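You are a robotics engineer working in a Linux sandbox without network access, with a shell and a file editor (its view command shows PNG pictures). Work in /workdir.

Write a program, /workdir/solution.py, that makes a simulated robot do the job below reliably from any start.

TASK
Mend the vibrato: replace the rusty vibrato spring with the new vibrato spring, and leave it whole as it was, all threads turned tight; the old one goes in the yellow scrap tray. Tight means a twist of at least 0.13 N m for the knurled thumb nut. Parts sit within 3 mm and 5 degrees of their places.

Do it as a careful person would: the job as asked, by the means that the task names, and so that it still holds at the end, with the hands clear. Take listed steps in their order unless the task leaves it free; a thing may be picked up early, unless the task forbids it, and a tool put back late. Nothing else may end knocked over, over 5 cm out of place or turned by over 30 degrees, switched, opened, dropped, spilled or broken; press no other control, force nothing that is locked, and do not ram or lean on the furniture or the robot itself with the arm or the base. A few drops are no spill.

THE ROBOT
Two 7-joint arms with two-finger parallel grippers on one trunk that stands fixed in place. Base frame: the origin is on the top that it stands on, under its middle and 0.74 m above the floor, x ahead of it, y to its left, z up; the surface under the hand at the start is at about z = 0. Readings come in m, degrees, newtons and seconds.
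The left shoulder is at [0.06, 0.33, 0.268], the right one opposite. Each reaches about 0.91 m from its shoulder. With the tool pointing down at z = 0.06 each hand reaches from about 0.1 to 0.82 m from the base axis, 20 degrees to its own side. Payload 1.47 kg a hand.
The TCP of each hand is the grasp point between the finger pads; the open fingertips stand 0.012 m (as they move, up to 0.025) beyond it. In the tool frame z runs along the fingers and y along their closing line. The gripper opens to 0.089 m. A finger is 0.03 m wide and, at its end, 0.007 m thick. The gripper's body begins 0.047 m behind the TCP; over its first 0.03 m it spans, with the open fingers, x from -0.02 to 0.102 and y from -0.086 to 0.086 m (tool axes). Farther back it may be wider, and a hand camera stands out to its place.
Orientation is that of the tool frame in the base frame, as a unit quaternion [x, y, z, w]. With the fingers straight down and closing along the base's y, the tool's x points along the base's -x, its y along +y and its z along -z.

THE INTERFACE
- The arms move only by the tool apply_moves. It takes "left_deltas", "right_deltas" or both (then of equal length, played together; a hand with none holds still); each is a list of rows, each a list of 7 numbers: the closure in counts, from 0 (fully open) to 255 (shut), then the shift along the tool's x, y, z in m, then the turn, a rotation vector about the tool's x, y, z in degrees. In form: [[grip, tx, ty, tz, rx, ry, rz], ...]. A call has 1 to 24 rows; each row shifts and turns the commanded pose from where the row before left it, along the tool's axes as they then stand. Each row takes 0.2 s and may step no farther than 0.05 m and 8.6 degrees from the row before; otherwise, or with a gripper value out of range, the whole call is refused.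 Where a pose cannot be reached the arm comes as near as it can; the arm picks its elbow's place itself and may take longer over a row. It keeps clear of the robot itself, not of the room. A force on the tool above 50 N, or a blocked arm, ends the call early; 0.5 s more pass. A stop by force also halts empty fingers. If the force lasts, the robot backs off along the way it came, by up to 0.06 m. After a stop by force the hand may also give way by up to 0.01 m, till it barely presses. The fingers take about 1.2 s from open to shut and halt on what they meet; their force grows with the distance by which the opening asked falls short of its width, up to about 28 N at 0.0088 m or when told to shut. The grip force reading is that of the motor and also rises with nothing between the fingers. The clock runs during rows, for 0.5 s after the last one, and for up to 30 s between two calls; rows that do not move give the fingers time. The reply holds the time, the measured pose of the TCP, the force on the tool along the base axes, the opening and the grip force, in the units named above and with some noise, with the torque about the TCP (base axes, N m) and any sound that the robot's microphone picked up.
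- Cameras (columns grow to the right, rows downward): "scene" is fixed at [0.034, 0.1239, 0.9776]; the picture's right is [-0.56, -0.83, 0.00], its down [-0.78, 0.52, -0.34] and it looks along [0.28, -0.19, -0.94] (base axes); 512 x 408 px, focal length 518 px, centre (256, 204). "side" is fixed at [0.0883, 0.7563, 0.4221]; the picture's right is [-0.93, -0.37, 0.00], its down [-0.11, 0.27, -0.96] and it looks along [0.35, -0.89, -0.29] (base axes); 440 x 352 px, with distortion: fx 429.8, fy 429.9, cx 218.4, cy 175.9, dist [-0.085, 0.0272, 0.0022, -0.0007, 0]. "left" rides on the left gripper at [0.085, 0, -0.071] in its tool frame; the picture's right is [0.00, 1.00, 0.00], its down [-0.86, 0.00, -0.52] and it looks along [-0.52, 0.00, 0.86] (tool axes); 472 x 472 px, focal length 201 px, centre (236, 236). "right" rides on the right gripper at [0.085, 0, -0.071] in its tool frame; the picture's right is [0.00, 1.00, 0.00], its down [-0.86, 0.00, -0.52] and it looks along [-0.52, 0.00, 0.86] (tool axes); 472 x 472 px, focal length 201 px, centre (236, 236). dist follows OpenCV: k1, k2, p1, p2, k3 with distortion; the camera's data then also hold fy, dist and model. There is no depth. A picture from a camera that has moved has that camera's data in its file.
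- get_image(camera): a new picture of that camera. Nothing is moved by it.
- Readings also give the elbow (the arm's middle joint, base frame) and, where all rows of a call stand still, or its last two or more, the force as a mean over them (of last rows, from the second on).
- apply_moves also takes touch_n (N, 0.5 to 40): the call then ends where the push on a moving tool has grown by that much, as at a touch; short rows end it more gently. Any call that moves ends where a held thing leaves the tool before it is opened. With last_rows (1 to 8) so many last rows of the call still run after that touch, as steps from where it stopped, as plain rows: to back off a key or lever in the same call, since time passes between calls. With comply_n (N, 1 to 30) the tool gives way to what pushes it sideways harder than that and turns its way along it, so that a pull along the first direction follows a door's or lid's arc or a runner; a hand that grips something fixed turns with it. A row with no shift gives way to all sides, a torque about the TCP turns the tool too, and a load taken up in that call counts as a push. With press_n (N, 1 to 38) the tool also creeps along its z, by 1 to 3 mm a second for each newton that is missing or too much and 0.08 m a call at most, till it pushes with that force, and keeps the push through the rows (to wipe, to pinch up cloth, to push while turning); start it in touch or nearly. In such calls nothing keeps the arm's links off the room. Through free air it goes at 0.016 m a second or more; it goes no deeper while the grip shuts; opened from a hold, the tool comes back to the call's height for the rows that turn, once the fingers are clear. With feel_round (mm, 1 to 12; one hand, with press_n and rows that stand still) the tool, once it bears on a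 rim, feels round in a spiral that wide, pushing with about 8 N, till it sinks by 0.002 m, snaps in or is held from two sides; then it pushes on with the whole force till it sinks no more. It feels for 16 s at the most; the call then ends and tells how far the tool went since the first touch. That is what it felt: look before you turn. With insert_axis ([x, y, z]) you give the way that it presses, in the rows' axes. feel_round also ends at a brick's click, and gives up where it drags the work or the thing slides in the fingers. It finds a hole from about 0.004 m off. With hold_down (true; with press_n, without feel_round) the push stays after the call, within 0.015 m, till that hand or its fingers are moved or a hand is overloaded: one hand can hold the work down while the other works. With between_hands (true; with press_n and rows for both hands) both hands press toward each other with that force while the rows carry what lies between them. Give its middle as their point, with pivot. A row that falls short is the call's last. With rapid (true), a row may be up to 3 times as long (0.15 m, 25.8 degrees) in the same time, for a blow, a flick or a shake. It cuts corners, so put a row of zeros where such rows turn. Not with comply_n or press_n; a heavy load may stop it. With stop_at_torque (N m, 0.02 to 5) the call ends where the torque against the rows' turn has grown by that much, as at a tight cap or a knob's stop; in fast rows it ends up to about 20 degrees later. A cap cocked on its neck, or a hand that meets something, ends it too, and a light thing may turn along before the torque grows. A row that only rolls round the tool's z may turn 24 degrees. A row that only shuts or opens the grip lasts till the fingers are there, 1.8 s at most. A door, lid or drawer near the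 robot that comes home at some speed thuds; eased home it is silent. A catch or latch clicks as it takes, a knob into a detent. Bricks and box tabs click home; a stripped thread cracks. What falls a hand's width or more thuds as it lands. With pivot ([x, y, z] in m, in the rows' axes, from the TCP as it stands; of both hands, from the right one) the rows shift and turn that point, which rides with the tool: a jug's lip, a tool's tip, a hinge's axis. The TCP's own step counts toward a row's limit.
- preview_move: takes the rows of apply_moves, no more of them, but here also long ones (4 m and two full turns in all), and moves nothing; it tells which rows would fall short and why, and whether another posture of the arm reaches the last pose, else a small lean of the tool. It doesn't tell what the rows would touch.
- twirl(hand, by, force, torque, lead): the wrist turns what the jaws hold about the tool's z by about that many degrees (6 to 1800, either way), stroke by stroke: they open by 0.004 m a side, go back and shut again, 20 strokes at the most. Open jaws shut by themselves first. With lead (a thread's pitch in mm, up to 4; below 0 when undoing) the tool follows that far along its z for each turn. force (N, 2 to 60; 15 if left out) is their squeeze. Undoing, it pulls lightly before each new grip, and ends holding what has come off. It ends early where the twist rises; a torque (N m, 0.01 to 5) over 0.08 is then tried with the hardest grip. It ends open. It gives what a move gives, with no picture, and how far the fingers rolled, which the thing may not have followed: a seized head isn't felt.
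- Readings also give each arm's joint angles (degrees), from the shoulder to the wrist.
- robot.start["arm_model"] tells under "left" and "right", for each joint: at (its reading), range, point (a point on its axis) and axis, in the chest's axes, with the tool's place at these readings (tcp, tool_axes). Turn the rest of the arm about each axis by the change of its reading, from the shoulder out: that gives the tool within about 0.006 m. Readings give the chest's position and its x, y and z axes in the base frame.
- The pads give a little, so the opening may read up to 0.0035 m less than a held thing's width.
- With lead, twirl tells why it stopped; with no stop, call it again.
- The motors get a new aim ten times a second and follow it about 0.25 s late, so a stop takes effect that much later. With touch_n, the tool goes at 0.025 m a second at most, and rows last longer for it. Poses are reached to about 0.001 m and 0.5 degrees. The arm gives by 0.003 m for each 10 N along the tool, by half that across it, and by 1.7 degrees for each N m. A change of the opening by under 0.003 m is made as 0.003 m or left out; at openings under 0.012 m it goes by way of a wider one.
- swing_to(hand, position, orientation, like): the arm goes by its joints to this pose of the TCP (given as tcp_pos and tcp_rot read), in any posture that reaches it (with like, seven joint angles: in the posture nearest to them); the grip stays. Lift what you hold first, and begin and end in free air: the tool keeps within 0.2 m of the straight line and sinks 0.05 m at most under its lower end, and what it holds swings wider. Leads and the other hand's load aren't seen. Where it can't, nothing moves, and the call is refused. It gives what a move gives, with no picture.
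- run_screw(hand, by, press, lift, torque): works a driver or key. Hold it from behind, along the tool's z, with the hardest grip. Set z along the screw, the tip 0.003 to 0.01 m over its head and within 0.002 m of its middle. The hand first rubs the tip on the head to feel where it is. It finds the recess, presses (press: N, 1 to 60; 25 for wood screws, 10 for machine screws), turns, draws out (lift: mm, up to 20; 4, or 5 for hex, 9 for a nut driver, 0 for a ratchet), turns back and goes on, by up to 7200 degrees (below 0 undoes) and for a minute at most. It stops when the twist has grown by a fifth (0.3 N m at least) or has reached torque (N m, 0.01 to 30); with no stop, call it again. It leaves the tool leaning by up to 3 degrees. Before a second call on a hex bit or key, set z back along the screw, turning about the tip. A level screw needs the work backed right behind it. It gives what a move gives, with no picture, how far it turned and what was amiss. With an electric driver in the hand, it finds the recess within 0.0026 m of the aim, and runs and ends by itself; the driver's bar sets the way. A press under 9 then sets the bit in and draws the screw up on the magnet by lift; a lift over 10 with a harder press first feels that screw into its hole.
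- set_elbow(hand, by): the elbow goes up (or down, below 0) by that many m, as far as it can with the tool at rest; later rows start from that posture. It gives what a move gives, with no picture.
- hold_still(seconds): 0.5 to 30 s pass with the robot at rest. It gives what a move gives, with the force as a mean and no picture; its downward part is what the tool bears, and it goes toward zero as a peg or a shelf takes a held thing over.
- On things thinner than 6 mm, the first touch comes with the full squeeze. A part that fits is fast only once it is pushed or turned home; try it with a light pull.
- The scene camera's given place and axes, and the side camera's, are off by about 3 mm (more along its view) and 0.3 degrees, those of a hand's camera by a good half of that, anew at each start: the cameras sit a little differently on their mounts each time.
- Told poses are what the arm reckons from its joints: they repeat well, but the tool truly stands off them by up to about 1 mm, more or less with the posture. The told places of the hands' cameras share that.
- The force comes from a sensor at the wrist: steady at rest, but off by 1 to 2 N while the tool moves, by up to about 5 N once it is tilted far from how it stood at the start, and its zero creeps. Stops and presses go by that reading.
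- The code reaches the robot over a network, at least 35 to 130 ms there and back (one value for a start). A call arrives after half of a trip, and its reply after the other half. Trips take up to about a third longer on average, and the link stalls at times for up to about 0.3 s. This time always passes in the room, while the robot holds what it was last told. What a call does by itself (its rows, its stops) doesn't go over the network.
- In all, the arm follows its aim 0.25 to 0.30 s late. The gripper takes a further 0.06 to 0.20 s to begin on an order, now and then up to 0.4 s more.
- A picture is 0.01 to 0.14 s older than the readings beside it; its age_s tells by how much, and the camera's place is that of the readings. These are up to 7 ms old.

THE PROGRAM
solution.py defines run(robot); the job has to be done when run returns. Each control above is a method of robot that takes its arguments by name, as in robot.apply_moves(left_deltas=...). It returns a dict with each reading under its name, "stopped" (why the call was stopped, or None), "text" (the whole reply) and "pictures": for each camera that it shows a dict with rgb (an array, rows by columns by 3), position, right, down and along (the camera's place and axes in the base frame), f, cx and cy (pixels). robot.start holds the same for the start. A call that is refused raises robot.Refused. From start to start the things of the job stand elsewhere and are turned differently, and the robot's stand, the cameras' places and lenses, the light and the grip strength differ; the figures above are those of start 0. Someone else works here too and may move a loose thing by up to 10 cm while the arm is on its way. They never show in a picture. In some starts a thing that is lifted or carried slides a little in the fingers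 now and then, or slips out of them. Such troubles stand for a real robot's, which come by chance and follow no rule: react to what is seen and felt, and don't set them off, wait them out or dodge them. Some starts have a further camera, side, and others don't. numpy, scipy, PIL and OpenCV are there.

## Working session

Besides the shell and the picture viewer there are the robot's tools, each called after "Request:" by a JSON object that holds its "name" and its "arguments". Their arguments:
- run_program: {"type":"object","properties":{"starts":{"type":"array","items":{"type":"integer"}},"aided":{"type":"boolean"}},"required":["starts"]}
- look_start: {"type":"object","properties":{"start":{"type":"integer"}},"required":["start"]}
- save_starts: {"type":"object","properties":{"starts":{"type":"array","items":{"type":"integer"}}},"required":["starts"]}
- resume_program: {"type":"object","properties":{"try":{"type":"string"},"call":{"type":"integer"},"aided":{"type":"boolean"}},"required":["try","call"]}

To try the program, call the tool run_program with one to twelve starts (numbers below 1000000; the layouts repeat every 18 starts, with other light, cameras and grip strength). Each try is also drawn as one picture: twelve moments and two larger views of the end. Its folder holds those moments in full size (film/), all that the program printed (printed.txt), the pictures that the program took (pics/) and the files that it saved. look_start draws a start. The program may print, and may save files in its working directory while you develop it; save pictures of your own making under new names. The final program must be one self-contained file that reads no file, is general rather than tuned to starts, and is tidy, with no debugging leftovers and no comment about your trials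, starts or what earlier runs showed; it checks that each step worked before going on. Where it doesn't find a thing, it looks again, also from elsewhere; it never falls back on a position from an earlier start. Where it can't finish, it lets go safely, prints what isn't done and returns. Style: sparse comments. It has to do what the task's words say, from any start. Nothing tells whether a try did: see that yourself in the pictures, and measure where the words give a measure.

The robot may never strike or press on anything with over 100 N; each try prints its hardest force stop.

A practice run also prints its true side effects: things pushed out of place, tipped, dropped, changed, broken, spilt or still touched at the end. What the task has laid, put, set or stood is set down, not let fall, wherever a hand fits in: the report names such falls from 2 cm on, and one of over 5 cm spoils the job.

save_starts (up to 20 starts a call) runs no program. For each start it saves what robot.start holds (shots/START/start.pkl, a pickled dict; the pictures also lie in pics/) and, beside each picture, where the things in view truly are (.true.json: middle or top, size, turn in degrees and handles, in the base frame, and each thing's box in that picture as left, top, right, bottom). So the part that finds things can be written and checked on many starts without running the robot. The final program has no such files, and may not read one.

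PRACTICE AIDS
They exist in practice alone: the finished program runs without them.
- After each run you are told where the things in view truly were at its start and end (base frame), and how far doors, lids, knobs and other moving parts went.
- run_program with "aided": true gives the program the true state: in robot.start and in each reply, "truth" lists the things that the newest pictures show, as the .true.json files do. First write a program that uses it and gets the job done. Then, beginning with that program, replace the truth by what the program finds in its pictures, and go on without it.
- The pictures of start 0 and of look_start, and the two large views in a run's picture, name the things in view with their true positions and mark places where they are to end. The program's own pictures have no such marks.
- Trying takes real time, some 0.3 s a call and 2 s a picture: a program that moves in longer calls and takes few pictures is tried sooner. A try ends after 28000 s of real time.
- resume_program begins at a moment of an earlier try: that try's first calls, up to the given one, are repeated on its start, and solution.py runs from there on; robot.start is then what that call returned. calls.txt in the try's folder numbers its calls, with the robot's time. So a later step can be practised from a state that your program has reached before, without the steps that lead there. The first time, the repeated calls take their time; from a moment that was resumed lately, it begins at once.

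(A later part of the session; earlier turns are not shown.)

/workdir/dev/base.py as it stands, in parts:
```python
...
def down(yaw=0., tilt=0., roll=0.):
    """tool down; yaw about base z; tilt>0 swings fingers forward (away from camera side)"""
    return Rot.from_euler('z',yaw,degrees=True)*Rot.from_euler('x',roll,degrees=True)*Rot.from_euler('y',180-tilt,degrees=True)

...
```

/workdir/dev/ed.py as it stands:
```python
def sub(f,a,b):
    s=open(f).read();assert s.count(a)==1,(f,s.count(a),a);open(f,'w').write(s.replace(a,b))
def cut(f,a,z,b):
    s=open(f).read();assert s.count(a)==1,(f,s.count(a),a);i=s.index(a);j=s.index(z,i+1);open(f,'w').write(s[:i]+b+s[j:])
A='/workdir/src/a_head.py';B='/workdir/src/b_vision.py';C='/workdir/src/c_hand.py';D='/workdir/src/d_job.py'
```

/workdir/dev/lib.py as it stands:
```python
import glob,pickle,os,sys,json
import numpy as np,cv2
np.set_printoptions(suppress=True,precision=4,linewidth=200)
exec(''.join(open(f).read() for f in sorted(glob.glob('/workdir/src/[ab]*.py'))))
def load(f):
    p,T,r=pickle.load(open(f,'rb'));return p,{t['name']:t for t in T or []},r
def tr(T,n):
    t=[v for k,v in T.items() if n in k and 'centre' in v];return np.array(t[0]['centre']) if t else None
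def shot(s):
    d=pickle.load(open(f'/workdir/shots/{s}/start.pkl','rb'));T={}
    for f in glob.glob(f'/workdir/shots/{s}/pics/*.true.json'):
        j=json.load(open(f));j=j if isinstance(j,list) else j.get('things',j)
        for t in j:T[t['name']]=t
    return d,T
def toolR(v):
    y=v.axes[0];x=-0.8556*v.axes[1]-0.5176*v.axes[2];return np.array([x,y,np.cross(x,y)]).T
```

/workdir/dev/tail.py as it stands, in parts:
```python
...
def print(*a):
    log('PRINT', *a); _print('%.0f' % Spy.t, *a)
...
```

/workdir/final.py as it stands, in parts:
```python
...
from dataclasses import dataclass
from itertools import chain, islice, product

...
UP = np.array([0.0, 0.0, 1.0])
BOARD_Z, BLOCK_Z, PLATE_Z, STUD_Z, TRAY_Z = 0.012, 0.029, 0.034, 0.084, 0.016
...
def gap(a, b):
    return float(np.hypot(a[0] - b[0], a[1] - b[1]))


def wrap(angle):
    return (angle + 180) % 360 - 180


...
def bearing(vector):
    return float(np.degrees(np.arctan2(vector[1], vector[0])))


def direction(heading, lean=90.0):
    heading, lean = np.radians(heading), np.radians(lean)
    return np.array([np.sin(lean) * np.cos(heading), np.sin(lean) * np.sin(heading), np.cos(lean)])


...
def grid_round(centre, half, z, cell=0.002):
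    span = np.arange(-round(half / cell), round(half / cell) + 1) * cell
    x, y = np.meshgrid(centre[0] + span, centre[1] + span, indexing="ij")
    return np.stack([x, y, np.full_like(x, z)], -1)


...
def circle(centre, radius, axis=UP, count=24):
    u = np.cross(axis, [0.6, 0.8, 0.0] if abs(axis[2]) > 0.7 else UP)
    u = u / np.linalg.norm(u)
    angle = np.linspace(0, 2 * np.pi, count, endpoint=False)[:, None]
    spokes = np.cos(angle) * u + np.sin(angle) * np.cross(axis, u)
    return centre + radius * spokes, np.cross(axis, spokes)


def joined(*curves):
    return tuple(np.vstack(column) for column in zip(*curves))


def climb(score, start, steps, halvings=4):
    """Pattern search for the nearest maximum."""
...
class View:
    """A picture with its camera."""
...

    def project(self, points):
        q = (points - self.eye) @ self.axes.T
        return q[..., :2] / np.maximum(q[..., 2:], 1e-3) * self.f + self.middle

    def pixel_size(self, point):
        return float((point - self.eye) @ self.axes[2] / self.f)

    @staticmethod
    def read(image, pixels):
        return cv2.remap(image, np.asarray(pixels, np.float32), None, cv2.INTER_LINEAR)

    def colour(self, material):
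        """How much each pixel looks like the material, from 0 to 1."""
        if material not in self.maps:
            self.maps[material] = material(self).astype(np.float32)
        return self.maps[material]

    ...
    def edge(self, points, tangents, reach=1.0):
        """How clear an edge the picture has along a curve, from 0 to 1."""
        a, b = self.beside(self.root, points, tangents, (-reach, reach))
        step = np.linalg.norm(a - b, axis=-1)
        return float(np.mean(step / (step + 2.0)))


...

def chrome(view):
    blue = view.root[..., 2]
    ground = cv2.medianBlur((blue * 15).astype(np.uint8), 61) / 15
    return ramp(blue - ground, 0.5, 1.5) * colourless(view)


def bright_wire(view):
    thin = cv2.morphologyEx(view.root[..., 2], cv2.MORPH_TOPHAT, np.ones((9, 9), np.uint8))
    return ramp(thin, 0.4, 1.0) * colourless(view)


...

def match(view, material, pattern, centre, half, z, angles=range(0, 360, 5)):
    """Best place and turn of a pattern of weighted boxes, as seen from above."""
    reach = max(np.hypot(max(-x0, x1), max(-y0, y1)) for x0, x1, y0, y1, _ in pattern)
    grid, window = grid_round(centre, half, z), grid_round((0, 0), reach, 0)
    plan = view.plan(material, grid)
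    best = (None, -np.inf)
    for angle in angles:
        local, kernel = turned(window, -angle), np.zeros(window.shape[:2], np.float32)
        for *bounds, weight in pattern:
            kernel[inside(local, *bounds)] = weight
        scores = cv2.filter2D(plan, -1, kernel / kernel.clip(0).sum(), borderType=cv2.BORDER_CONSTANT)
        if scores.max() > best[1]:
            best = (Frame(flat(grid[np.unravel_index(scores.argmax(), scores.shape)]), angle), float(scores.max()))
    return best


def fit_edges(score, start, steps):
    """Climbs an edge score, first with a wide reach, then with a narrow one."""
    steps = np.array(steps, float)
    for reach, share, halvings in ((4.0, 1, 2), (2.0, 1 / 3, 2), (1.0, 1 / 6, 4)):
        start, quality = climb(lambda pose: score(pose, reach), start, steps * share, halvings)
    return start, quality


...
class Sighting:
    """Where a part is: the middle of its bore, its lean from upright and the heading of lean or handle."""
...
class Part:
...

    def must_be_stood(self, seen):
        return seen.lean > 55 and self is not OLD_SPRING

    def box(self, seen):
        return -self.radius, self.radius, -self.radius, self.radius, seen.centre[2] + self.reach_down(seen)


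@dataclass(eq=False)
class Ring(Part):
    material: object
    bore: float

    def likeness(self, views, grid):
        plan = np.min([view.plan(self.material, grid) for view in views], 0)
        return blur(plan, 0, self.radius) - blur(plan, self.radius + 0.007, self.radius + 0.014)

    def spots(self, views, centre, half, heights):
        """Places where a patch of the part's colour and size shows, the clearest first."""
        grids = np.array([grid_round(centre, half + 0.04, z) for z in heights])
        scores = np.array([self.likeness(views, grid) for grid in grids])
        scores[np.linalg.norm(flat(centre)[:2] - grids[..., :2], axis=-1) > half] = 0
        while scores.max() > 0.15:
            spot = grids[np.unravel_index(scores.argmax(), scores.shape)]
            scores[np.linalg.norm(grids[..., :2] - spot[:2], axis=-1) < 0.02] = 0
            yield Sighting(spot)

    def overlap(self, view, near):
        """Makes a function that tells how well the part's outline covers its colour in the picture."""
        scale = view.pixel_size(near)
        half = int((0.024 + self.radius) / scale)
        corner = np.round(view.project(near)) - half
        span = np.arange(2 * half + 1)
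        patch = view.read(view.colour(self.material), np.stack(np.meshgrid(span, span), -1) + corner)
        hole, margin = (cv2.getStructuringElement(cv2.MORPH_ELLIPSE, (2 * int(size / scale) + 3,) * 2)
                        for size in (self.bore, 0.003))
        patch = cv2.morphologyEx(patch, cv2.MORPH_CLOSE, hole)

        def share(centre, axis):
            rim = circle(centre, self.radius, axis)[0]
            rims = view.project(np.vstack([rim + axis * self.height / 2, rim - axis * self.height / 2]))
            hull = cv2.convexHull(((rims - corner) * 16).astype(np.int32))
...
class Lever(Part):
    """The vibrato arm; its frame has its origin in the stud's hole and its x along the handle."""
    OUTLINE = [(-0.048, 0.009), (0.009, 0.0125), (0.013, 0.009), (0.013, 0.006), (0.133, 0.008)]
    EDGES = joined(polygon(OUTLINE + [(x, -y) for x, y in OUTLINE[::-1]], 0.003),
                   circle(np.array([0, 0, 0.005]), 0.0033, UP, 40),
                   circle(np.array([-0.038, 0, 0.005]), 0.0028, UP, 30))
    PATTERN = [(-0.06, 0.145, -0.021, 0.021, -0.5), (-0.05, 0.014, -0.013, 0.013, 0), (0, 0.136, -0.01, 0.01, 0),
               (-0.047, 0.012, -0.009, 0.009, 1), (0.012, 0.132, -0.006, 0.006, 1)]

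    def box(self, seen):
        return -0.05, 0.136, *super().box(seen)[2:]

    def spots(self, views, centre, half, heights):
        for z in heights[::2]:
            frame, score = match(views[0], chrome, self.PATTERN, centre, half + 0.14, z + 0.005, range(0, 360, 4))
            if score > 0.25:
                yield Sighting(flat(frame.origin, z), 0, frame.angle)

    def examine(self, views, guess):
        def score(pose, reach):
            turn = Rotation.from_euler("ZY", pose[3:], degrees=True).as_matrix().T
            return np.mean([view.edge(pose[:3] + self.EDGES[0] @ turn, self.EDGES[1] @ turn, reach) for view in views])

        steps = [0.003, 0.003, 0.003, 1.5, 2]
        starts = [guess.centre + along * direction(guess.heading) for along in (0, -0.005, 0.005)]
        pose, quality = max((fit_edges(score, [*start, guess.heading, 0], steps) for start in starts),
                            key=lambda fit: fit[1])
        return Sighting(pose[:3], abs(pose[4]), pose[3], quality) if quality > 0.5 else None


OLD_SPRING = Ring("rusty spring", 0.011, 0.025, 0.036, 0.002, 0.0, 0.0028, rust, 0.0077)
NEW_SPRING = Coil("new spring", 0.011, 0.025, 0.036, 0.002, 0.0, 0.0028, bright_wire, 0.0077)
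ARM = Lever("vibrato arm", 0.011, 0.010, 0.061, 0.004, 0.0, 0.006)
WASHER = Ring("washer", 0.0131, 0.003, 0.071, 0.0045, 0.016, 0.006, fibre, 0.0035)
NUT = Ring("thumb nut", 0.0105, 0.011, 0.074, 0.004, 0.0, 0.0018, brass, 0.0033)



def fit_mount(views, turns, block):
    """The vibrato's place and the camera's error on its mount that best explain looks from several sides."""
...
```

```bash
cd /workdir && grep -h -A12 '> take_from_stud left vibrato arm' runs/016_start2/log.txt | cut -c1-150 | tail -6; cat > /tmp/e.py <<'E'
exec(open('dev/ed.py').read())
sub(A,"from itertools import chain, islice, product","from itertools import chain, islice, permutations, product")
cut(B,"def chrome(view):","def bright_wire","")
cut(B,'''    PATTERN = [(-0.06, 0.145''',"OLD_SPRING = Ring",'''
    def box(self, seen):
        return -0.05, 0.136, *super().box(seen)[2:]

    def slant(self, seen, yaw):
        return round(-seen.lean * np.cos(np.radians(yaw - seen.heading))) * (abs(seen.lean) > 3)

    def clarity(self, views, pose, reach):
        turn = Rotation.from_euler("ZY", pose[3:], degrees=True).as_matrix().T
        return np.mean([view.edge(pose[:3] + self.EDGES[0] @ turn, self.EDGES[1] @ turn, reach) for view in views])

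    def spots(self, views, centre, half, heights):
        """Poses that put the hub's two holes on dark dots of a picture, the clearest first."""
        def poses(view, hole, tail):
            for z, pitch in product((0.022, 0.038, 0.054, 0.07), (-24, -12, 0, 12, 24, 36)):
                a, b = view.slide(hole, z), view.slide(tail, z + 0.038 * np.sin(np.radians(pitch)))
                yield np.array([*(a - 0.005 * direction(bearing(a - b), pitch)), bearing(a - b), pitch])

        def score(pose):
            return self.clarity(views, pose, 2.0)

        fits = [climb(score, max(poses(view, *pair), key=score), [0.001, 0.001, 0.003, 1.5, 3], 2)
                for view in views for pair in permutations(dark_dots(view, centre, half + 0.16), 2)
                if 0.029 < gap(*pair) < 0.052]
        for pose, quality in sorted(fits, key=lambda fit: -fit[1]):
            if quality > 0.4:
                yield Sighting(pose[:3], pose[4], pose[3], quality)

    def examine(self, views, guess):
        start = [*guess.centre, guess.heading, guess.lean]
        pose, quality = max((fit_edges(lambda p, reach: self.clarity(views, p, reach), start, steps * share)
                             for steps in [np.array([0.003, 0.003, 0.003, 1.5, 2])] for share in (1, 0.3)),
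                            key=lambda fit: fit[1])
        return Sighting(pose[:3], pose[4], pose[3], quality) if quality > 0.5 else None


''')
sub(B,'''    @staticmethod
    def read(''','''    def slide(self, point, z):
        """The point at another height that shows at the same place in the picture."""
        return self.eye + (point - self.eye) * (z - self.eye[2]) / (point[2] - self.eye[2])

    @staticmethod
    def read(''')
sub(B,'''def match(view''','''def dark_dots(view, centre, half):
    """The places, on a level plane, of the picture's clearest small dark dots."""
    grid = grid_round(centre, half, PLATE_Z, 0.0012)
    offsets = [0] + [0.0052 * direction(heading) for heading in range(0, 360, 45)]
    middle, *around = (view.read(view.root[..., 1], view.project(grid + offset)) for offset in offsets)
    depth = (1 - middle / (np.min(around, 0) + 1)) * (middle > 0)
    peaks = depth >= cv2.dilate(depth, np.ones((7, 7))).clip(0.1)
    return grid[peaks][np.argsort(-depth[peaks])[:30]]


def match(view''')
sub(B,'''    def must_be_stood(self, seen):
        return seen.lean > 55 and self is not OLD_SPRING
''','''    def must_be_stood(self, seen):
        return seen.lean > 55 and self not in (OLD_SPRING, ARM)

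    def slant(self, seen, yaw):
        """How far the tool has to tilt back, once it has gripped the part at this yaw, to set it down."""
        return 72 * self.must_be_stood(seen)
''')
sub(B,"Ring(\"thumb nut\", 0.0105, 0.011, 0.074, 0.004, 0.0, 0.0018, brass, 0.0033)\n\n\n\n","Ring(\"thumb nut\", 0.0105, 0.011, 0.074, 0.004, 0.0, 0.0018, brass, 0.0033)\n\n\n")
E
python /tmp/e.py; cat > dev/t13.py <<'E'
exec(open('/workdir/dev/lib.py').read())
import time
def hole(t):
    a=np.radians(t['tilt']);return np.array(t['centre'])+0.043*np.cos(a)*direction(t['yaw'])+0.043*np.sin(a)*UP
def fmt(s,h,t): return s and '%s p%.0f h%.0f q%.2f'%(((s.centre-h)*1e3).round().astype(int),s.lean,wrap(s.heading-t['yaw']-180),s.quality)
for f in sys.argv[1:]:
    V=[];t=None
    for g in f.split(','):
        g=g if '/' in g else os.path.dirname(f.split(',')[0])+'/'+g
        p,T,r=load(g if g.endswith('pkl') else g+'.pkl');V.append(View(p));t=T.get('vibrato arm') or t
    if not t or t['centre'][2]>0.06: continue
    h=hole(t);t0=time.time()
    S=list(ARM.spots(V,h+[0.02,0.02,0],0.45 if 'scene' in f else 0.2 if len(V)==1 else 0.035,None))
    print(f[5:],t['tilt'],len(S),[fmt(s,h,t) for s in S[:3]],round(time.time()-t0,1), '=>',[fmt(ARM.examine(V,s),h,t) for s in S[:2]] if len(V)>1 else '')
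E
R=runs/019_start2; python dev/t13.py $R/{122,134,136,146,148,150,152,178,182,184,186,188}_left.pkl $R/191_scene.pkl $R/122_left,124_left $R/146_left,148_left $R/146_left,152_left $R/182_left,184_left $R/186_left,188_left $R/182_left,188_left
```

```text
61    l 274.9 apply 1  [0.2807, 0.0787, 0.0872] Fz 0.4 op 0.022 J [32, -11, 16, 155, 5, 36, -45]  
62    l 277.1 apply 8  [0.2802, 0.0793, 0.1317] Fz -0.6 op 0.022 J [33, -18, 15, 152, 7, 45, -46]  
> set_down left  39:42
< choose P([0.3892 0.234  0.0382] 90 0) 
64    l 278.9 apply 5  [0.3894, 0.234, 0.1315] Fz -0.3 op 0.022 J [19, -16, -3, 150, -1, 45, -72]  
65    l 282.9 apply 17 {'touch_n': 3} [0.3896, 0.2345, 0.0501] Fz -0.1 op 0.022 J [20, -2, -4, 154, 0, 28, -73]  
019_start2/122_left.pkl 0 20 ['[257 177   4] p50 h-122 q0.90', '[284 215   1] p48 h-110 q0.80', '[-3 -4  5] p21 h-5 q0.78'] 0.3 => 
019_start2/134_left.pkl 5 11 ['[287 396 -37] p21 h-45 q0.59', '[278  64 -37] p21 h-44 q0.59', '[285 399 -34] p24 h-46 q0.54'] 0.2 => 
019_start2/136_left.pkl 5 18 ['[287 389 -34] p26 h-37 q0.66', '[263 362 -18] p21 h-44 q0.60', '[261  42 -35] p10 h-33 q0.56'] 0.3 => 
019_start2/146_left.pkl 5 28 ['[201 139  -2] p48 h-104 q0.83', '[119  32  14] p48 h-123 q0.75', '[243 156 -34] p46 h-133 q0.72'] 0.4 => 
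019_start2/148_left.pkl 5 11 ['[-260  121  -34] p48 h139 q0.78', '[-283  185  -18] p48 h117 q0.77', '[ -6   8 -34] p-22 h-4 q0.60'] 0.3 => 
019_start2/150_left.pkl 5 12 ['[263 -19 -34] p48 h-126 q0.78', '[-1 -5 -3] p3 h2 q0.75', '[208 -55  -2] p48 h-121 q0.74'] 0.3 => 
019_start2/152_left.pkl 5 24 ['[244 127 -34] p48 h-105 q0.84', '[-11 -15  13] p12 h-7 q0.62', '[399 377 -36] p16 h-37 q0.60'] 0.3 => 
019_start2/178_left.pkl 22 20 ['[ 1 -6  8] p24 h-0 q0.67', '[-27 -59 -15] p36 h0 q0.57', '[  5 -37 -25] p36 h-75 q0.55'] 0.3 => 
019_start2/182_left.pkl 22 24 ['[-312  154  -38] p48 h99 q0.81', '[-299  127  -41] p48 h100 q0.80', '[-271  106  -25] p48 h100 q0.79'] 0.4 => 
019_start2/184_left.pkl 22 22 ['[319  68 -41] p48 h-141 q0.84', '[-233  151  -41] p48 h118 q0.79', '[-234  158  -38] p48 h117 q0.78'] 0.4 => 
019_start2/186_left.pkl 22 13 ['[352  48 -41] p48 h-142 q0.83', '[372  78 -45] p18 h-58 q0.62', '[-173   84  -13] p27 h35 q0.61'] 0.3 => 
019_start2/188_left.pkl 22 17 ['[-327   93  -44] p48 h102 q0.82', '[-270   56   -9] p48 h100 q0.80', '[-300   54  -41] p48 h116 q0.80'] 0.3 => 
019_start2/191_scene.pkl 22 35 ['[ 430 -366  -45] p27 h-59 q0.60', '[ 433 -360  -45] p26 h-57 q0.57', '[ 438 -312  -29] p24 h168 q0.57'] 0.7 => 
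019_start2/122_left,124_left 0 7 ['[-2 -2  1] p-2 h-0 q0.82', '[-2 -2  1] p-2 h0 q0.82', '[ -2 -39   0] p3 h179 q0.45'] 1.2 => ['[-2 -2  1] p-1 h-0 q0.77', '[-2 -2  1] p-1 h-0 q0.77']
019_start2/146_left,148_left 5 24 ['[-1 -2 -6] p-6 h0 q0.73', '[-2 -2 -6] p-6 h-0 q0.72', '[-2 -2 -6] p-10 h146 q0.46'] 1.1 => ['[-1 -2 -6] p-6 h-0 q0.68', '[-2 -2 -6] p-6 h-0 q0.68']
019_start2/146_left,152_left 5 34 ['[-2 -3 -4] p0 h-2 q0.67', '[-3 -2 -2] p-18 h4 q0.64', '[171  46 -34] p-28 h137 q0.53'] 1.5 => ['[-1 -2 -7] p-2 h-1 q0.63', '[-2 -1 -5] p-14 h3 q0.59']
019_start2/182_left,184_left 22 29 ['[ 0 -4 -2] p15 h-0 q0.64', '[ 1 -3 -4] p15 h-0 q0.63', '[ -6 -36 -22] p42 h-55 q0.48'] 1.1 => ['[ 1 -3 -3] p15 h-0 q0.57', '[ 1 -3 -3] p15 h-0 q0.57']
019_start2/186_left,188_left 22 18 ['[-22 -46 -25] p42 h63 q0.50', '[-27 -46 -26] p3 h-3 q0.48', '[  5  14 -26] p3 h5 q0.48'] 1.4 => [None, None]
019_start2/182_left,188_left 22 31 ['[ 0 -4 -1] p15 h-0 q0.61', '[206  19 -44] p33 h-69 q0.60', '[  1   0 -10] p14 h-0 q0.55'] 1.3 => ['[ 1 -3 -3] p15 h-0 q0.54', '[211  31 -48] p34 h-70 q0.51']
```

```bash
cd /workdir && cat > /tmp/e.py <<'E'
exec(open('dev/ed.py').read())
cut(B,"    def clarity(self, views, pose, reach):","OLD_SPRING = Ring",'''    def clarity(self, views, pose, reach):
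        """How clearly the edges show at a pose (place, heading, pitch, roll) that stays above the table."""
        turn = Rotation.from_euler("ZYX", pose[3:], degrees=True).as_matrix().T
        points, tangents = pose[:3] + self.EDGES[0] @ turn, self.EDGES[1] @ turn
        return np.mean([view.edge(points, tangents, reach) for view in views]) + 20 * min(0, points[:, 2].min())

    def spots(self, views, centre, half, heights):
        """Poses that put the hub's two holes on dark dots of a picture, the clearest first."""
        def poses(view, hole, tail):
            for z, pitch in product((0.022, 0.038, 0.054, 0.07), (-20, -10, 0, 10, 20)):
                a, b = view.slide(hole, z), view.slide(tail, z + 0.038 * np.sin(np.radians(pitch)))
                yield np.array([*(a - 0.005 * direction(bearing(a - b), pitch)), bearing(a - b), pitch, 0])

        def score(pose):
            return self.clarity(views, pose, 2.0)

        fits = [climb(score, max(poses(view, *pair), key=score), [0.001, 0.001, 0.003, 1.5, 3, 0], 2)
                for view in views for pair in permutations(dark_dots(view, centre, half + 0.16), 2)
                if 0.029 < gap(*pair) < 0.052]
        for pose, quality in sorted(fits, key=lambda fit: -fit[1]):
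            if quality > 0.4:
                yield Sighting(pose[:3], pose[4], pose[3], quality)

    def examine(self, views, guess):
        def score(pose, reach):
            return self.clarity(views, pose, reach)

        steps = np.array([0.003, 0.003, 0.003, 1.5, 2, 10])
        pose, quality = max((fit_edges(score, [*guess.centre, guess.heading, guess.lean, 0], steps * share) for share in (1, 0.3)),
                            key=lambda fit: fit[1])
        seen = Sighting(pose[:3], pose[4], pose[3], quality); seen.roll = pose[5]
        return seen if quality > 0.4 else None


''')
sub(B,"        return float(np.mean(step / (step + 2.0)))","        return float(np.mean(step / (step + 2.0) * (np.minimum(a, b).min(-1) > 1.7)))")
E
python /tmp/e.py; sed -i "s/q%.2f'%(/r%.0f q%.2f'%(/; s/-180),s.quality)/-180),getattr(s,'roll',0),s.quality)/" dev/t13.py
R=runs/019_start2; python dev/t13.py $R/{122,134,136,146,148,150,152,178,182,184,186,188}_left.pkl $R/191_scene.pkl $R/122_left,124_left $R/146_left,148_left $R/146_left,152_left $R/182_left,184_left $R/186_left,188_left $R/182_left,188_left
```

```text
019_start2/122_left.pkl 0 5 ['[-2 -2  0] p-3 h0 r0 q0.80', '[-269  120   16] p-20 h13 r0 q0.44', '[  0 -40  -3] p3 h-177 r0 q0.44'] 0.3 => 
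019_start2/134_left.pkl 5 6 ['[247 335  -5] p22 h-41 r0 q0.60', '[244 337  -4] p22 h-43 r0 q0.59', '[-52 -18   9] p22 h4 r0 q0.49'] 0.3 => 
019_start2/136_left.pkl 5 8 ['[247 339  -5] p22 h-42 r0 q0.60', '[243 334  -2] p22 h-42 r0 q0.60', '[-50 -24 -17] p13 h5 r0 q0.51'] 0.4 => 
019_start2/146_left.pkl 5 6 ['[219 180  -2] p20 h-35 r0 q0.50', '[352 332 -37] p-18 h143 r0 q0.46', '[211 159  -2] p23 h-31 r0 q0.46'] 0.4 => 
019_start2/148_left.pkl 5 4 ['[ -6   9 -36] p-20 h-4 r0 q0.61', '[ -5 -40  -3] p-2 h0 r0 q0.55', '[-182  100   12] p-30 h-126 r0 q0.46'] 0.3 => 
019_start2/150_left.pkl 5 2 ['[-1 -5 -3] p3 h2 r0 q0.75', '[ -8 -36 -19] p8 h178 r0 q0.53'] 0.3 => 
019_start2/152_left.pkl 5 7 ['[-11 -15  13] p12 h-6 r0 q0.62', '[-23  -3  13] p13 h-35 r0 q0.49', '[202 144  14] p20 h-35 r0 q0.47'] 0.4 => 
019_start2/178_left.pkl 22 15 ['[ 0 -5  6] p24 h-0 r0 q0.67', '[-276  334  -13] p18 h47 r0 q0.56', '[-31 -57 -39] p8 h-4 r0 q0.54'] 0.4 => 
019_start2/182_left.pkl 22 0 [] 0.4 => 
019_start2/184_left.pkl 22 5 ['[ -2   0 -10] p10 h-2 r0 q0.63', '[262  64   0] p29 h-64 r0 q0.55', '[-12 -33 -42] p0 h-64 r0 q0.51'] 0.4 => 
019_start2/186_left.pkl 22 5 ['[293  35   3] p23 h-61 r0 q0.53', '[367  89 -45] p-17 h128 r0 q0.52', '[276  12   0] p-17 h123 r0 q0.47'] 0.4 => 
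019_start2/188_left.pkl 22 7 ['[  2   2 -10] p12 h2 r0 q0.60', '[ 12 -30 -10] p22 h-68 r0 q0.47', '[-268   67  -10] p23 h31 r0 q0.47'] 0.3 => 
019_start2/191_scene.pkl 22 0 [] 0.6 => 
019_start2/122_left,124_left 0 4 ['[-2 -2  1] p-2 h-0 r0 q0.82', '[-2 -2  1] p-2 h0 r0 q0.82', '[ -2 -39   0] p3 h-180 r0 q0.45'] 1.1 => ['[-2 -2  1] p-1 h-0 r-1 q0.77', '[-2 -2  1] p-1 h-0 r-2 q0.77']
019_start2/146_left,148_left 5 15 ['[-1 -2 -6] p-6 h0 r0 q0.73', '[-2 -2 -6] p-6 h-0 r0 q0.72', '[-2 -3 -6] p-10 h145 r0 q0.45'] 1.2 => ['[-1 -2 -6] p-6 h-0 r1 q0.68', '[-2 -2 -6] p-6 h-0 r3 q0.68']
019_start2/146_left,152_left 5 18 ['[-2 -3 -4] p0 h-2 r0 q0.67', '[-3 -2 -2] p-14 h3 r0 q0.64', '[127 139  14] p20 h-39 r0 q0.49'] 1.4 => ['[-1 -2 -7] p-2 h-1 r2 q0.63', '[-2 -1 -5] p-12 h2 r2 q0.59']
019_start2/182_left,184_left 22 15 ['[ 0 -3 -3] p14 h-0 r0 q0.64', '[ 0 -3 -4] p14 h-1 r0 q0.63', '[ 10 -37   8] p-22 h-73 r0 q0.43'] 1.1 => ['[ 0 -3 -2] p15 h-0 r12 q0.61', '[ 0 -4 -2] p15 h-0 r12 q0.61']
019_start2/186_left,188_left 22 10 ['[  6  12 -26] p10 h2 r0 q0.49', '[-27 -46 -26] p3 h-3 r0 q0.48', '[-15 -51 -10] p20 h-21 r0 q0.46'] 1.1 => [None, None]
019_start2/182_left,188_left 22 16 ['[ 1 -1 -7] p12 h1 r0 q0.59', '[-1 -8  5] p20 h-3 r0 q0.55', '[-27 -54 -10] p23 h-3 r0 q0.46'] 1.2 => ['[ 0 -3 -3] p15 h-0 r11 q0.58', '[ 0 -4 -2] p17 h-1 r15 q0.57']
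```

```bash
cd /workdir && cat > /tmp/c.py <<'E'
exec(open('/workdir/dev/lib.py').read())
ims=[]
pose=None
R='runs/019_start2/'
V=[View(load(R+f+'.pkl')[0]) for f in ('182_left','184_left')]
g=next(ARM.spots(V,np.array([0.3,0.12,0]),0.035,None));s=ARM.examine(V,g);pose=np.array([*s.centre,s.heading,s.lean,s.roll]);print(pose)
for f in ['182_left','184_left','186_left','188_left','191_scene','178_left']:
    p,T,r=load(R+f+'.pkl');v=View(p);c=pose[:3]+0.04*direction(pose[3])
    print(f,[round(ARM.clarity([v],pose,k),2) for k in (1,2,4)])
    u=v.project(c);h=0.11/v.pixel_size(c)
    G=np.stack(np.meshgrid(np.linspace(-h,h,460),np.linspace(-h,h,460)),-1)+u
    im=cv2.remap(p['rgb'],G.astype(np.float32),None,cv2.INTER_CUBIC)[:,:,::-1].copy()
    turn = Rotation.from_euler("ZYX", pose[3:], degrees=True).as_matrix().T
    for q in (v.project(pose[:3]+ARM.EDGES[0]@turn)-u+h)*229.5/h: cv2.circle(im,tuple(q.round().astype(int).tolist()),0,(0,255,0),-1)
    D=dark_dots(v,pose[:3],0.2)
    for q in (v.project(D)-u+h)*229.5/h: cv2.circle(im,tuple(q.round().astype(int).tolist()),6,(0,0,255),1)
    ims.append(im)
cv2.imwrite('v.png',np.vstack([np.hstack(ims[i:i+3]) for i in range(0,len(ims),3)]))
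E
python /tmp/c.py
```

```text
[  0.3007   0.1257   0.0569 102.6597  15.0833  12.5   ]
182_left [np.float64(0.6), np.float64(0.65), np.float64(0.63)]
184_left [np.float64(0.62), np.float64(0.68), np.float64(0.68)]
186_left [np.float64(0.5), np.float64(0.56), np.float64(0.52)]
188_left [np.float64(0.56), np.float64(0.62), np.float64(0.58)]
191_scene [np.float64(0.3), np.float64(0.41), np.float64(0.54)]
178_left [np.float64(0.61), np.float64(0.67), np.float64(0.67)]
```

View /workdir/v.png

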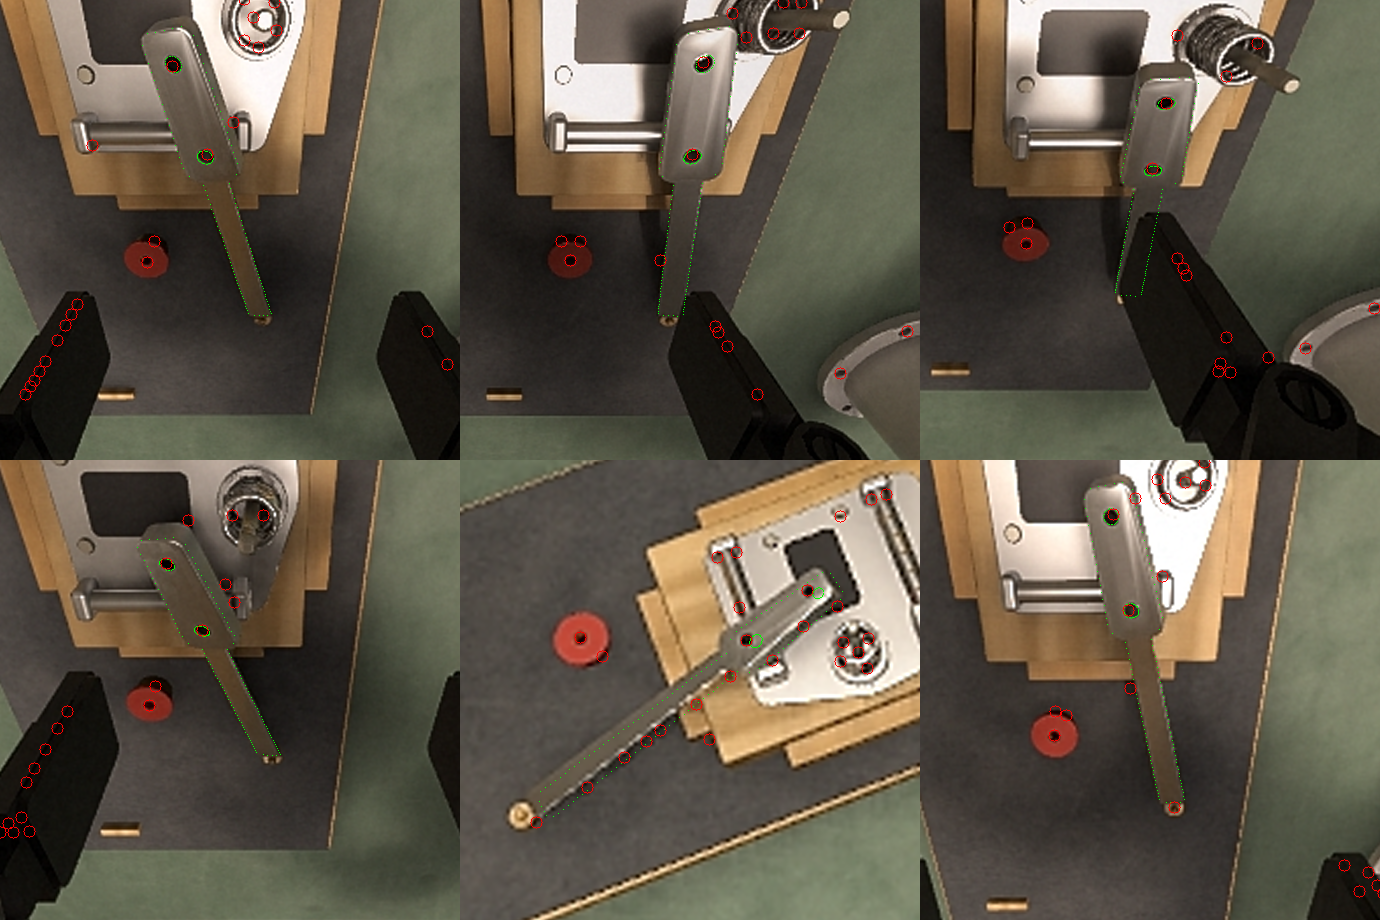

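```bash
cd /workdir && cat > /tmp/e.py <<'E'
exec(open('dev/ed.py').read())
sub(B,'''        points, tangents = pose[:3] + self.EDGES[0] @ turn, self.EDGES[1] @ turn
        return np.mean([view.edge(points, tangents, reach) for view in views]) + 20 * min(0, points[:, 2].min())
''','''        edges, smooth = ((pose[:3] + points @ turn, tangents @ turn) for points, tangents in (self.EDGES, self.SMOOTH))
        clear = np.mean([view.edge(*edges, reach) - 0.8 * view.edge(*smooth, reach) for view in views])
        return clear + 20 * min(0, edges[0][:, 2].min())
''')
sub(B,'''0.0028, UP, 30))
''','''0.0028, UP, 30))
    SMOOTH = joined(*[([x, y, 0.004], [0, 1, 0]) for y in (-0.004, 0, 0.004)
                      for x in (*np.arange(-0.03, -0.007, 0.003), *np.arange(0.019, 0.128, 0.003))])
''')
sub(B,"if 0.029 < gap(*pair) < 0.052]","if 0.029 < gap(*pair) < 0.058]")
sub(B,"            if quality > 0.4:\n                yield","            if quality > 0.25:\n                yield")
sub(B,"return seen if quality > 0.4 else None","return seen if quality > 0.2 else None")
E
python /tmp/e.py
R=runs/019_start2; python dev/t13.py $R/{122,134,136,146,148,150,152,178,182,184,186,188}_left.pkl $R/191_scene.pkl $R/122_left,124_left $R/146_left,148_left $R/146_left,152_left $R/182_left,184_left $R/186_left,188_left $R/182_left,188_left
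```

```text
019_start2/122_left.pkl 0 7 ['[-2 -2  3] p0 h-0 r0 q0.72', '[ -2 -40  -2] p3 h-180 r0 q0.40', '[-246   78   16] p12 h-161 r0 q0.30'] 0.4 => 
019_start2/134_left.pkl 5 5 ['[-52 -62   3] p-4 h-175 r0 q0.30', '[-52 -62   3] p-4 h-175 r0 q0.30', '[231 311   4] p-10 h-96 r0 q0.30'] 0.4 => 
019_start2/136_left.pkl 5 4 ['[-58 -16  -2] p-20 h10 r0 q0.32', '[-51 -59   7] p-13 h-163 r0 q0.32', '[-49 -61  -1] p-22 h-169 r0 q0.29'] 0.4 => 
019_start2/146_left.pkl 5 0 [] 0.6 => 
019_start2/148_left.pkl 5 2 ['[ -6   8 -34] p-20 h-4 r0 q0.47', '[ -6 -40  -9] p3 h178 r0 q0.35'] 0.5 => 
019_start2/150_left.pkl 5 2 ['[-1 -4 -3] p0 h2 r0 q0.66', '[ -8 -36 -20] p7 h-177 r0 q0.36'] 0.4 => 
019_start2/152_left.pkl 5 6 ['[-10 -13  10] p10 h-6 r0 q0.44', '[-16   8  -3] p0 h-36 r0 q0.37', '[ -8 -41  -6] p3 h-179 r0 q0.31'] 0.5 => 
019_start2/178_left.pkl 22 10 ['[ 1 -6  8] p23 h-0 r0 q0.59', '[-25 -92 -29] p6 h175 r0 q0.36', '[-25 -92 -29] p6 h175 r0 q0.36'] 0.5 => 
019_start2/182_left.pkl 22 0 [] 0.6 => 
019_start2/184_left.pkl 22 3 ['[ -2  -1 -10] p13 h-2 r0 q0.56', '[  1 -36 -10] p-7 h176 r0 q0.35', '[-40 -56 -42] p4 h116 r0 q0.27'] 0.6 => 
019_start2/186_left.pkl 22 1 ['[-225  121  -42] p-19 h-172 r0 q0.27'] 0.5 => 
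019_start2/188_left.pkl 22 3 ['[  6  12 -26] p10 h2 r0 q0.50', '[ 18 -22 -26] p0 h-174 r0 q0.28', '[-25 -55   3] p7 h106 r0 q0.25'] 0.5 => 
019_start2/191_scene.pkl 22 0 [] 0.8 => 
019_start2/122_left,124_left 0 15 ['[-2 -2  1] p-2 h-0 r0 q0.72', '[-2 -2  1] p0 h0 r0 q0.72', '[ -2 -40  -2] p3 h-180 r0 q0.43'] 2.3 => ['[-1 -2  1] p-1 h-0 r-4 q0.72', '[-2 -2  1] p-1 h-0 r-2 q0.72']
019_start2/146_left,148_left 5 13 ['[-1 -2 -6] p-6 h0 r0 q0.61', '[-2 -2 -6] p-6 h-0 r0 q0.61', '[ -6 -40  -9] p-2 h-180 r0 q0.34'] 2.5 => ['[-1 -2 -6] p-6 h-0 r-7 q0.60', '[-2 -2 -6] p-6 h-0 r-0 q0.60']
019_start2/146_left,152_left 5 7 ['[-2 -4 -3] p0 h-1 r0 q0.53', '[-2 -2 -4] p-17 h5 r0 q0.50', '[ -3 -37 -19] p13 h-176 r0 q0.30'] 2.8 => ['[-2 -3 -5] p-1 h-2 r-3 q0.53', '[-2 -1 -5] p-13 h2 r2 q0.51']
019_start2/182_left,184_left 22 14 ['[ 1 -3 -4] p16 h-0 r0 q0.56', '[ 1 -3 -4] p16 h-0 r0 q0.56', '[  9 -39   6] p-17 h-180 r0 q0.33'] 2.4 => ['[ 0 -3 -2] p15 h-0 r12 q0.56', '[ 0 -3 -2] p15 h-0 r11 q0.56']
019_start2/186_left,188_left 22 7 ['[  5  14 -26] p2 h6 r0 q0.31', '[  9 -39   6] p-13 h-178 r0 q0.29', '[ 10 -39   6] p-14 h-179 r0 q0.28'] 2.8 => ['[  6  15 -27] p0 h6 r-1 q0.27', '[  8 -39   6] p-12 h-178 r-10 q0.26']
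019_start2/182_left,188_left 22 13 ['[  2   0 -10] p14 h0 r0 q0.46', '[-1 -9  5] p22 h-3 r0 q0.44', '[  9 -39   6] p-14 h-178 r0 q0.29'] 2.7 => ['[ 1 -3 -4] p15 h-0 r2 q0.49', '[ 0 -4 -2] p17 h-1 r12 q0.51']
```

```bash
cd /workdir && cat > /tmp/e.py <<'E'
exec(open('dev/ed.py').read())
sub(B,"    depth = (1 - middle / (np.min(around, 0) + 1)) * (middle > 0)\n","    depth = (np.min(around, 0) - middle) / (np.min(around, 0) + 2)\n")
sub(B,"cv2.dilate(depth, np.ones((7, 7))).clip(0.1)","cv2.dilate(depth, np.ones((7, 7))).clip(0.04)")
E
python /tmp/e.py
R=runs/019_start2; python dev/t13.py $R/{122,134,136,146,148,150,152,178,182,184,186,188}_left.pkl $R/191_scene.pkl $R/186_left,188_left runs/01[3-6]*/*_scene.pkl
```

```text
019_start2/122_left.pkl 0 11 ['[-2 -2  3] p0 h-0 r0 q0.72', '[ -2 -40  -2] p3 h-180 r0 q0.40', '[-246   78   16] p12 h-161 r0 q0.30'] 0.8 => 
019_start2/134_left.pkl 5 23 ['[  4   5 -34] p-18 h2 r0 q0.54', '[12 11 10] p8 h5 r0 q0.38', '[-52 -60   0] p8 h-164 r0 q0.32'] 1.0 => 
019_start2/136_left.pkl 5 26 ['[-53 -55 -10] p-26 h-161 r0 q0.33', '[-58 -16  -2] p-20 h10 r0 q0.32', '[-51 -59   7] p-13 h-163 r0 q0.32'] 0.9 => 
019_start2/146_left.pkl 5 40 ['[-3 -1 -2] p-17 h4 r0 q0.59', '[-4 -5 -2] p20 h-9 r0 q0.56', '[ -3 -38 -19] p12 h-175 r0 q0.35'] 1.3 => 
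019_start2/148_left.pkl 5 42 ['[ -6   8 -34] p-20 h-4 r0 q0.47', '[ -6 -40  -9] p3 h178 r0 q0.35', '[-71 -65 -35] p-13 h-171 r0 q0.35'] 1.2 => 
019_start2/150_left.pkl 5 35 ['[-1 -4 -3] p0 h2 r0 q0.66', '[ -8 -36 -20] p7 h-177 r0 q0.36', '[-78 -50 -35] p0 h174 r0 q0.36'] 0.9 => 
019_start2/152_left.pkl 5 30 ['[-4 -3 -3] p-4 h-1 r0 q0.48', '[-10 -13  10] p10 h-6 r0 q0.44', '[-16   8  -3] p0 h-36 r0 q0.37'] 1.1 => 
019_start2/178_left.pkl 22 84 ['[ 1 -5  6] p20 h-1 r0 q0.59', '[-15 -14 -25] p12 h-22 r0 q0.38', '[-15 -14 -25] p12 h-22 r0 q0.38'] 1.4 => 
019_start2/182_left.pkl 22 39 ['[ 1 -2 -9] p13 h0 r0 q0.56', '[-22 -90  -6] p-2 h175 r0 q0.34', '[-238  123  -26] p-20 h99 r0 q0.33'] 1.1 => 
019_start2/184_left.pkl 22 50 ['[ -2  -1 -10] p13 h-2 r0 q0.56', '[  1 -36 -10] p-7 h176 r0 q0.35', '[-130   91    6] p10 h119 r0 q0.34'] 1.2 => 
019_start2/186_left.pkl 22 30 ['[  5 -10   6] p17 h3 r0 q0.41', '[-51 -84 -42] p4 h153 r0 q0.35', '[-126   77    6] p10 h116 r0 q0.34'] 0.7 => 
019_start2/188_left.pkl 22 21 ['[ -2 -10   6] p20 h-3 r0 q0.49', '[  7  26 -42] p4 h26 r0 q0.29', '[-26 -46 -28] p0 h-1 r0 q0.29'] 1.1 => 
019_start2/191_scene.pkl 22 53 ['[ 12   2 -26] p8 h2 r0 q0.57', '[582  99 -26] p-10 h144 r0 q0.36', '[566 100 -13] p22 h175 r0 q0.36'] 1.1 => 
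019_start2/186_left,188_left 22 29 ['[-1  0 -7] p12 h-0 r0 q0.37', '[ 1  1 -9] p12 h1 r0 q0.35', '[ 10 -39   6] p-14 h-178 r0 q0.28'] 3.9 => ['[ 0 -4 -2] p15 h-0 r14 q0.45', '[ 0 -4 -2] p15 h-0 r12 q0.45']
013_start0/102_scene.pkl 0 39 ['[ 7 -4  0] p-4 h1 r0 q0.73', '[  7 -43   0] p-3 h-179 r0 q0.49', '[441 -13  35] p-17 h179 r0 q0.42'] 0.9 => 
013_start0/117_scene.pkl 0 39 ['[ 7 -4  0] p-2 h0 r0 q0.72', '[  7 -43   0] p-6 h-180 r0 q0.49', '[455 -13  19] p-20 h179 r0 q0.42'] 0.9 => 
013_start0/118_scene.pkl 0 40 ['[ 6 -4  2] p-2 h0 r0 q0.72', '[  7 -43   0] p-2 h-178 r0 q0.49', '[457 -11  22] p-17 h180 r0 q0.46'] 0.9 => 
015_start1/096_scene.pkl 0 62 ['[6 1 0] p-3 h1 r0 q0.69', '[  6 -38   0] p-10 h177 r0 q0.46', '[483  38  51] p-13 h179 r0 q0.44'] 1.4 => 
015_start28/095_scene.pkl 0 12 ['[ 1 -3 16] p0 h0 r0 q0.73', '[  8 -40   0] p-3 h-178 r0 q0.49', '[ 261 -248    0] p-10 h-6 r0 q0.33'] 0.7 => 
016_start2/094_scene.pkl 0 70 ['[3 3 0] p-2 h0 r0 q0.71', '[  2 -35   0] p3 h178 r0 q0.53', '[494  -8  15] p-10 h157 r0 q0.37'] 1.2 => 
016_start22/096_scene.pkl 0 5 ['[ 195 -153   32] p-20 h-5 r0 q0.29', '[ 176 -191   42] p28 h179 r0 q0.27', '[ 184 -156   48] p-17 h-12 r0 q0.27'] 0.6 => 
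016_start27/093_scene.pkl 0 11 ['[10  5  0] p-3 h0 r0 q0.74', '[ 11 -35   0] p-10 h-180 r0 q0.49', '[ 218 -288   48] p-20 h8 r0 q0.40'] 0.7 => 
```

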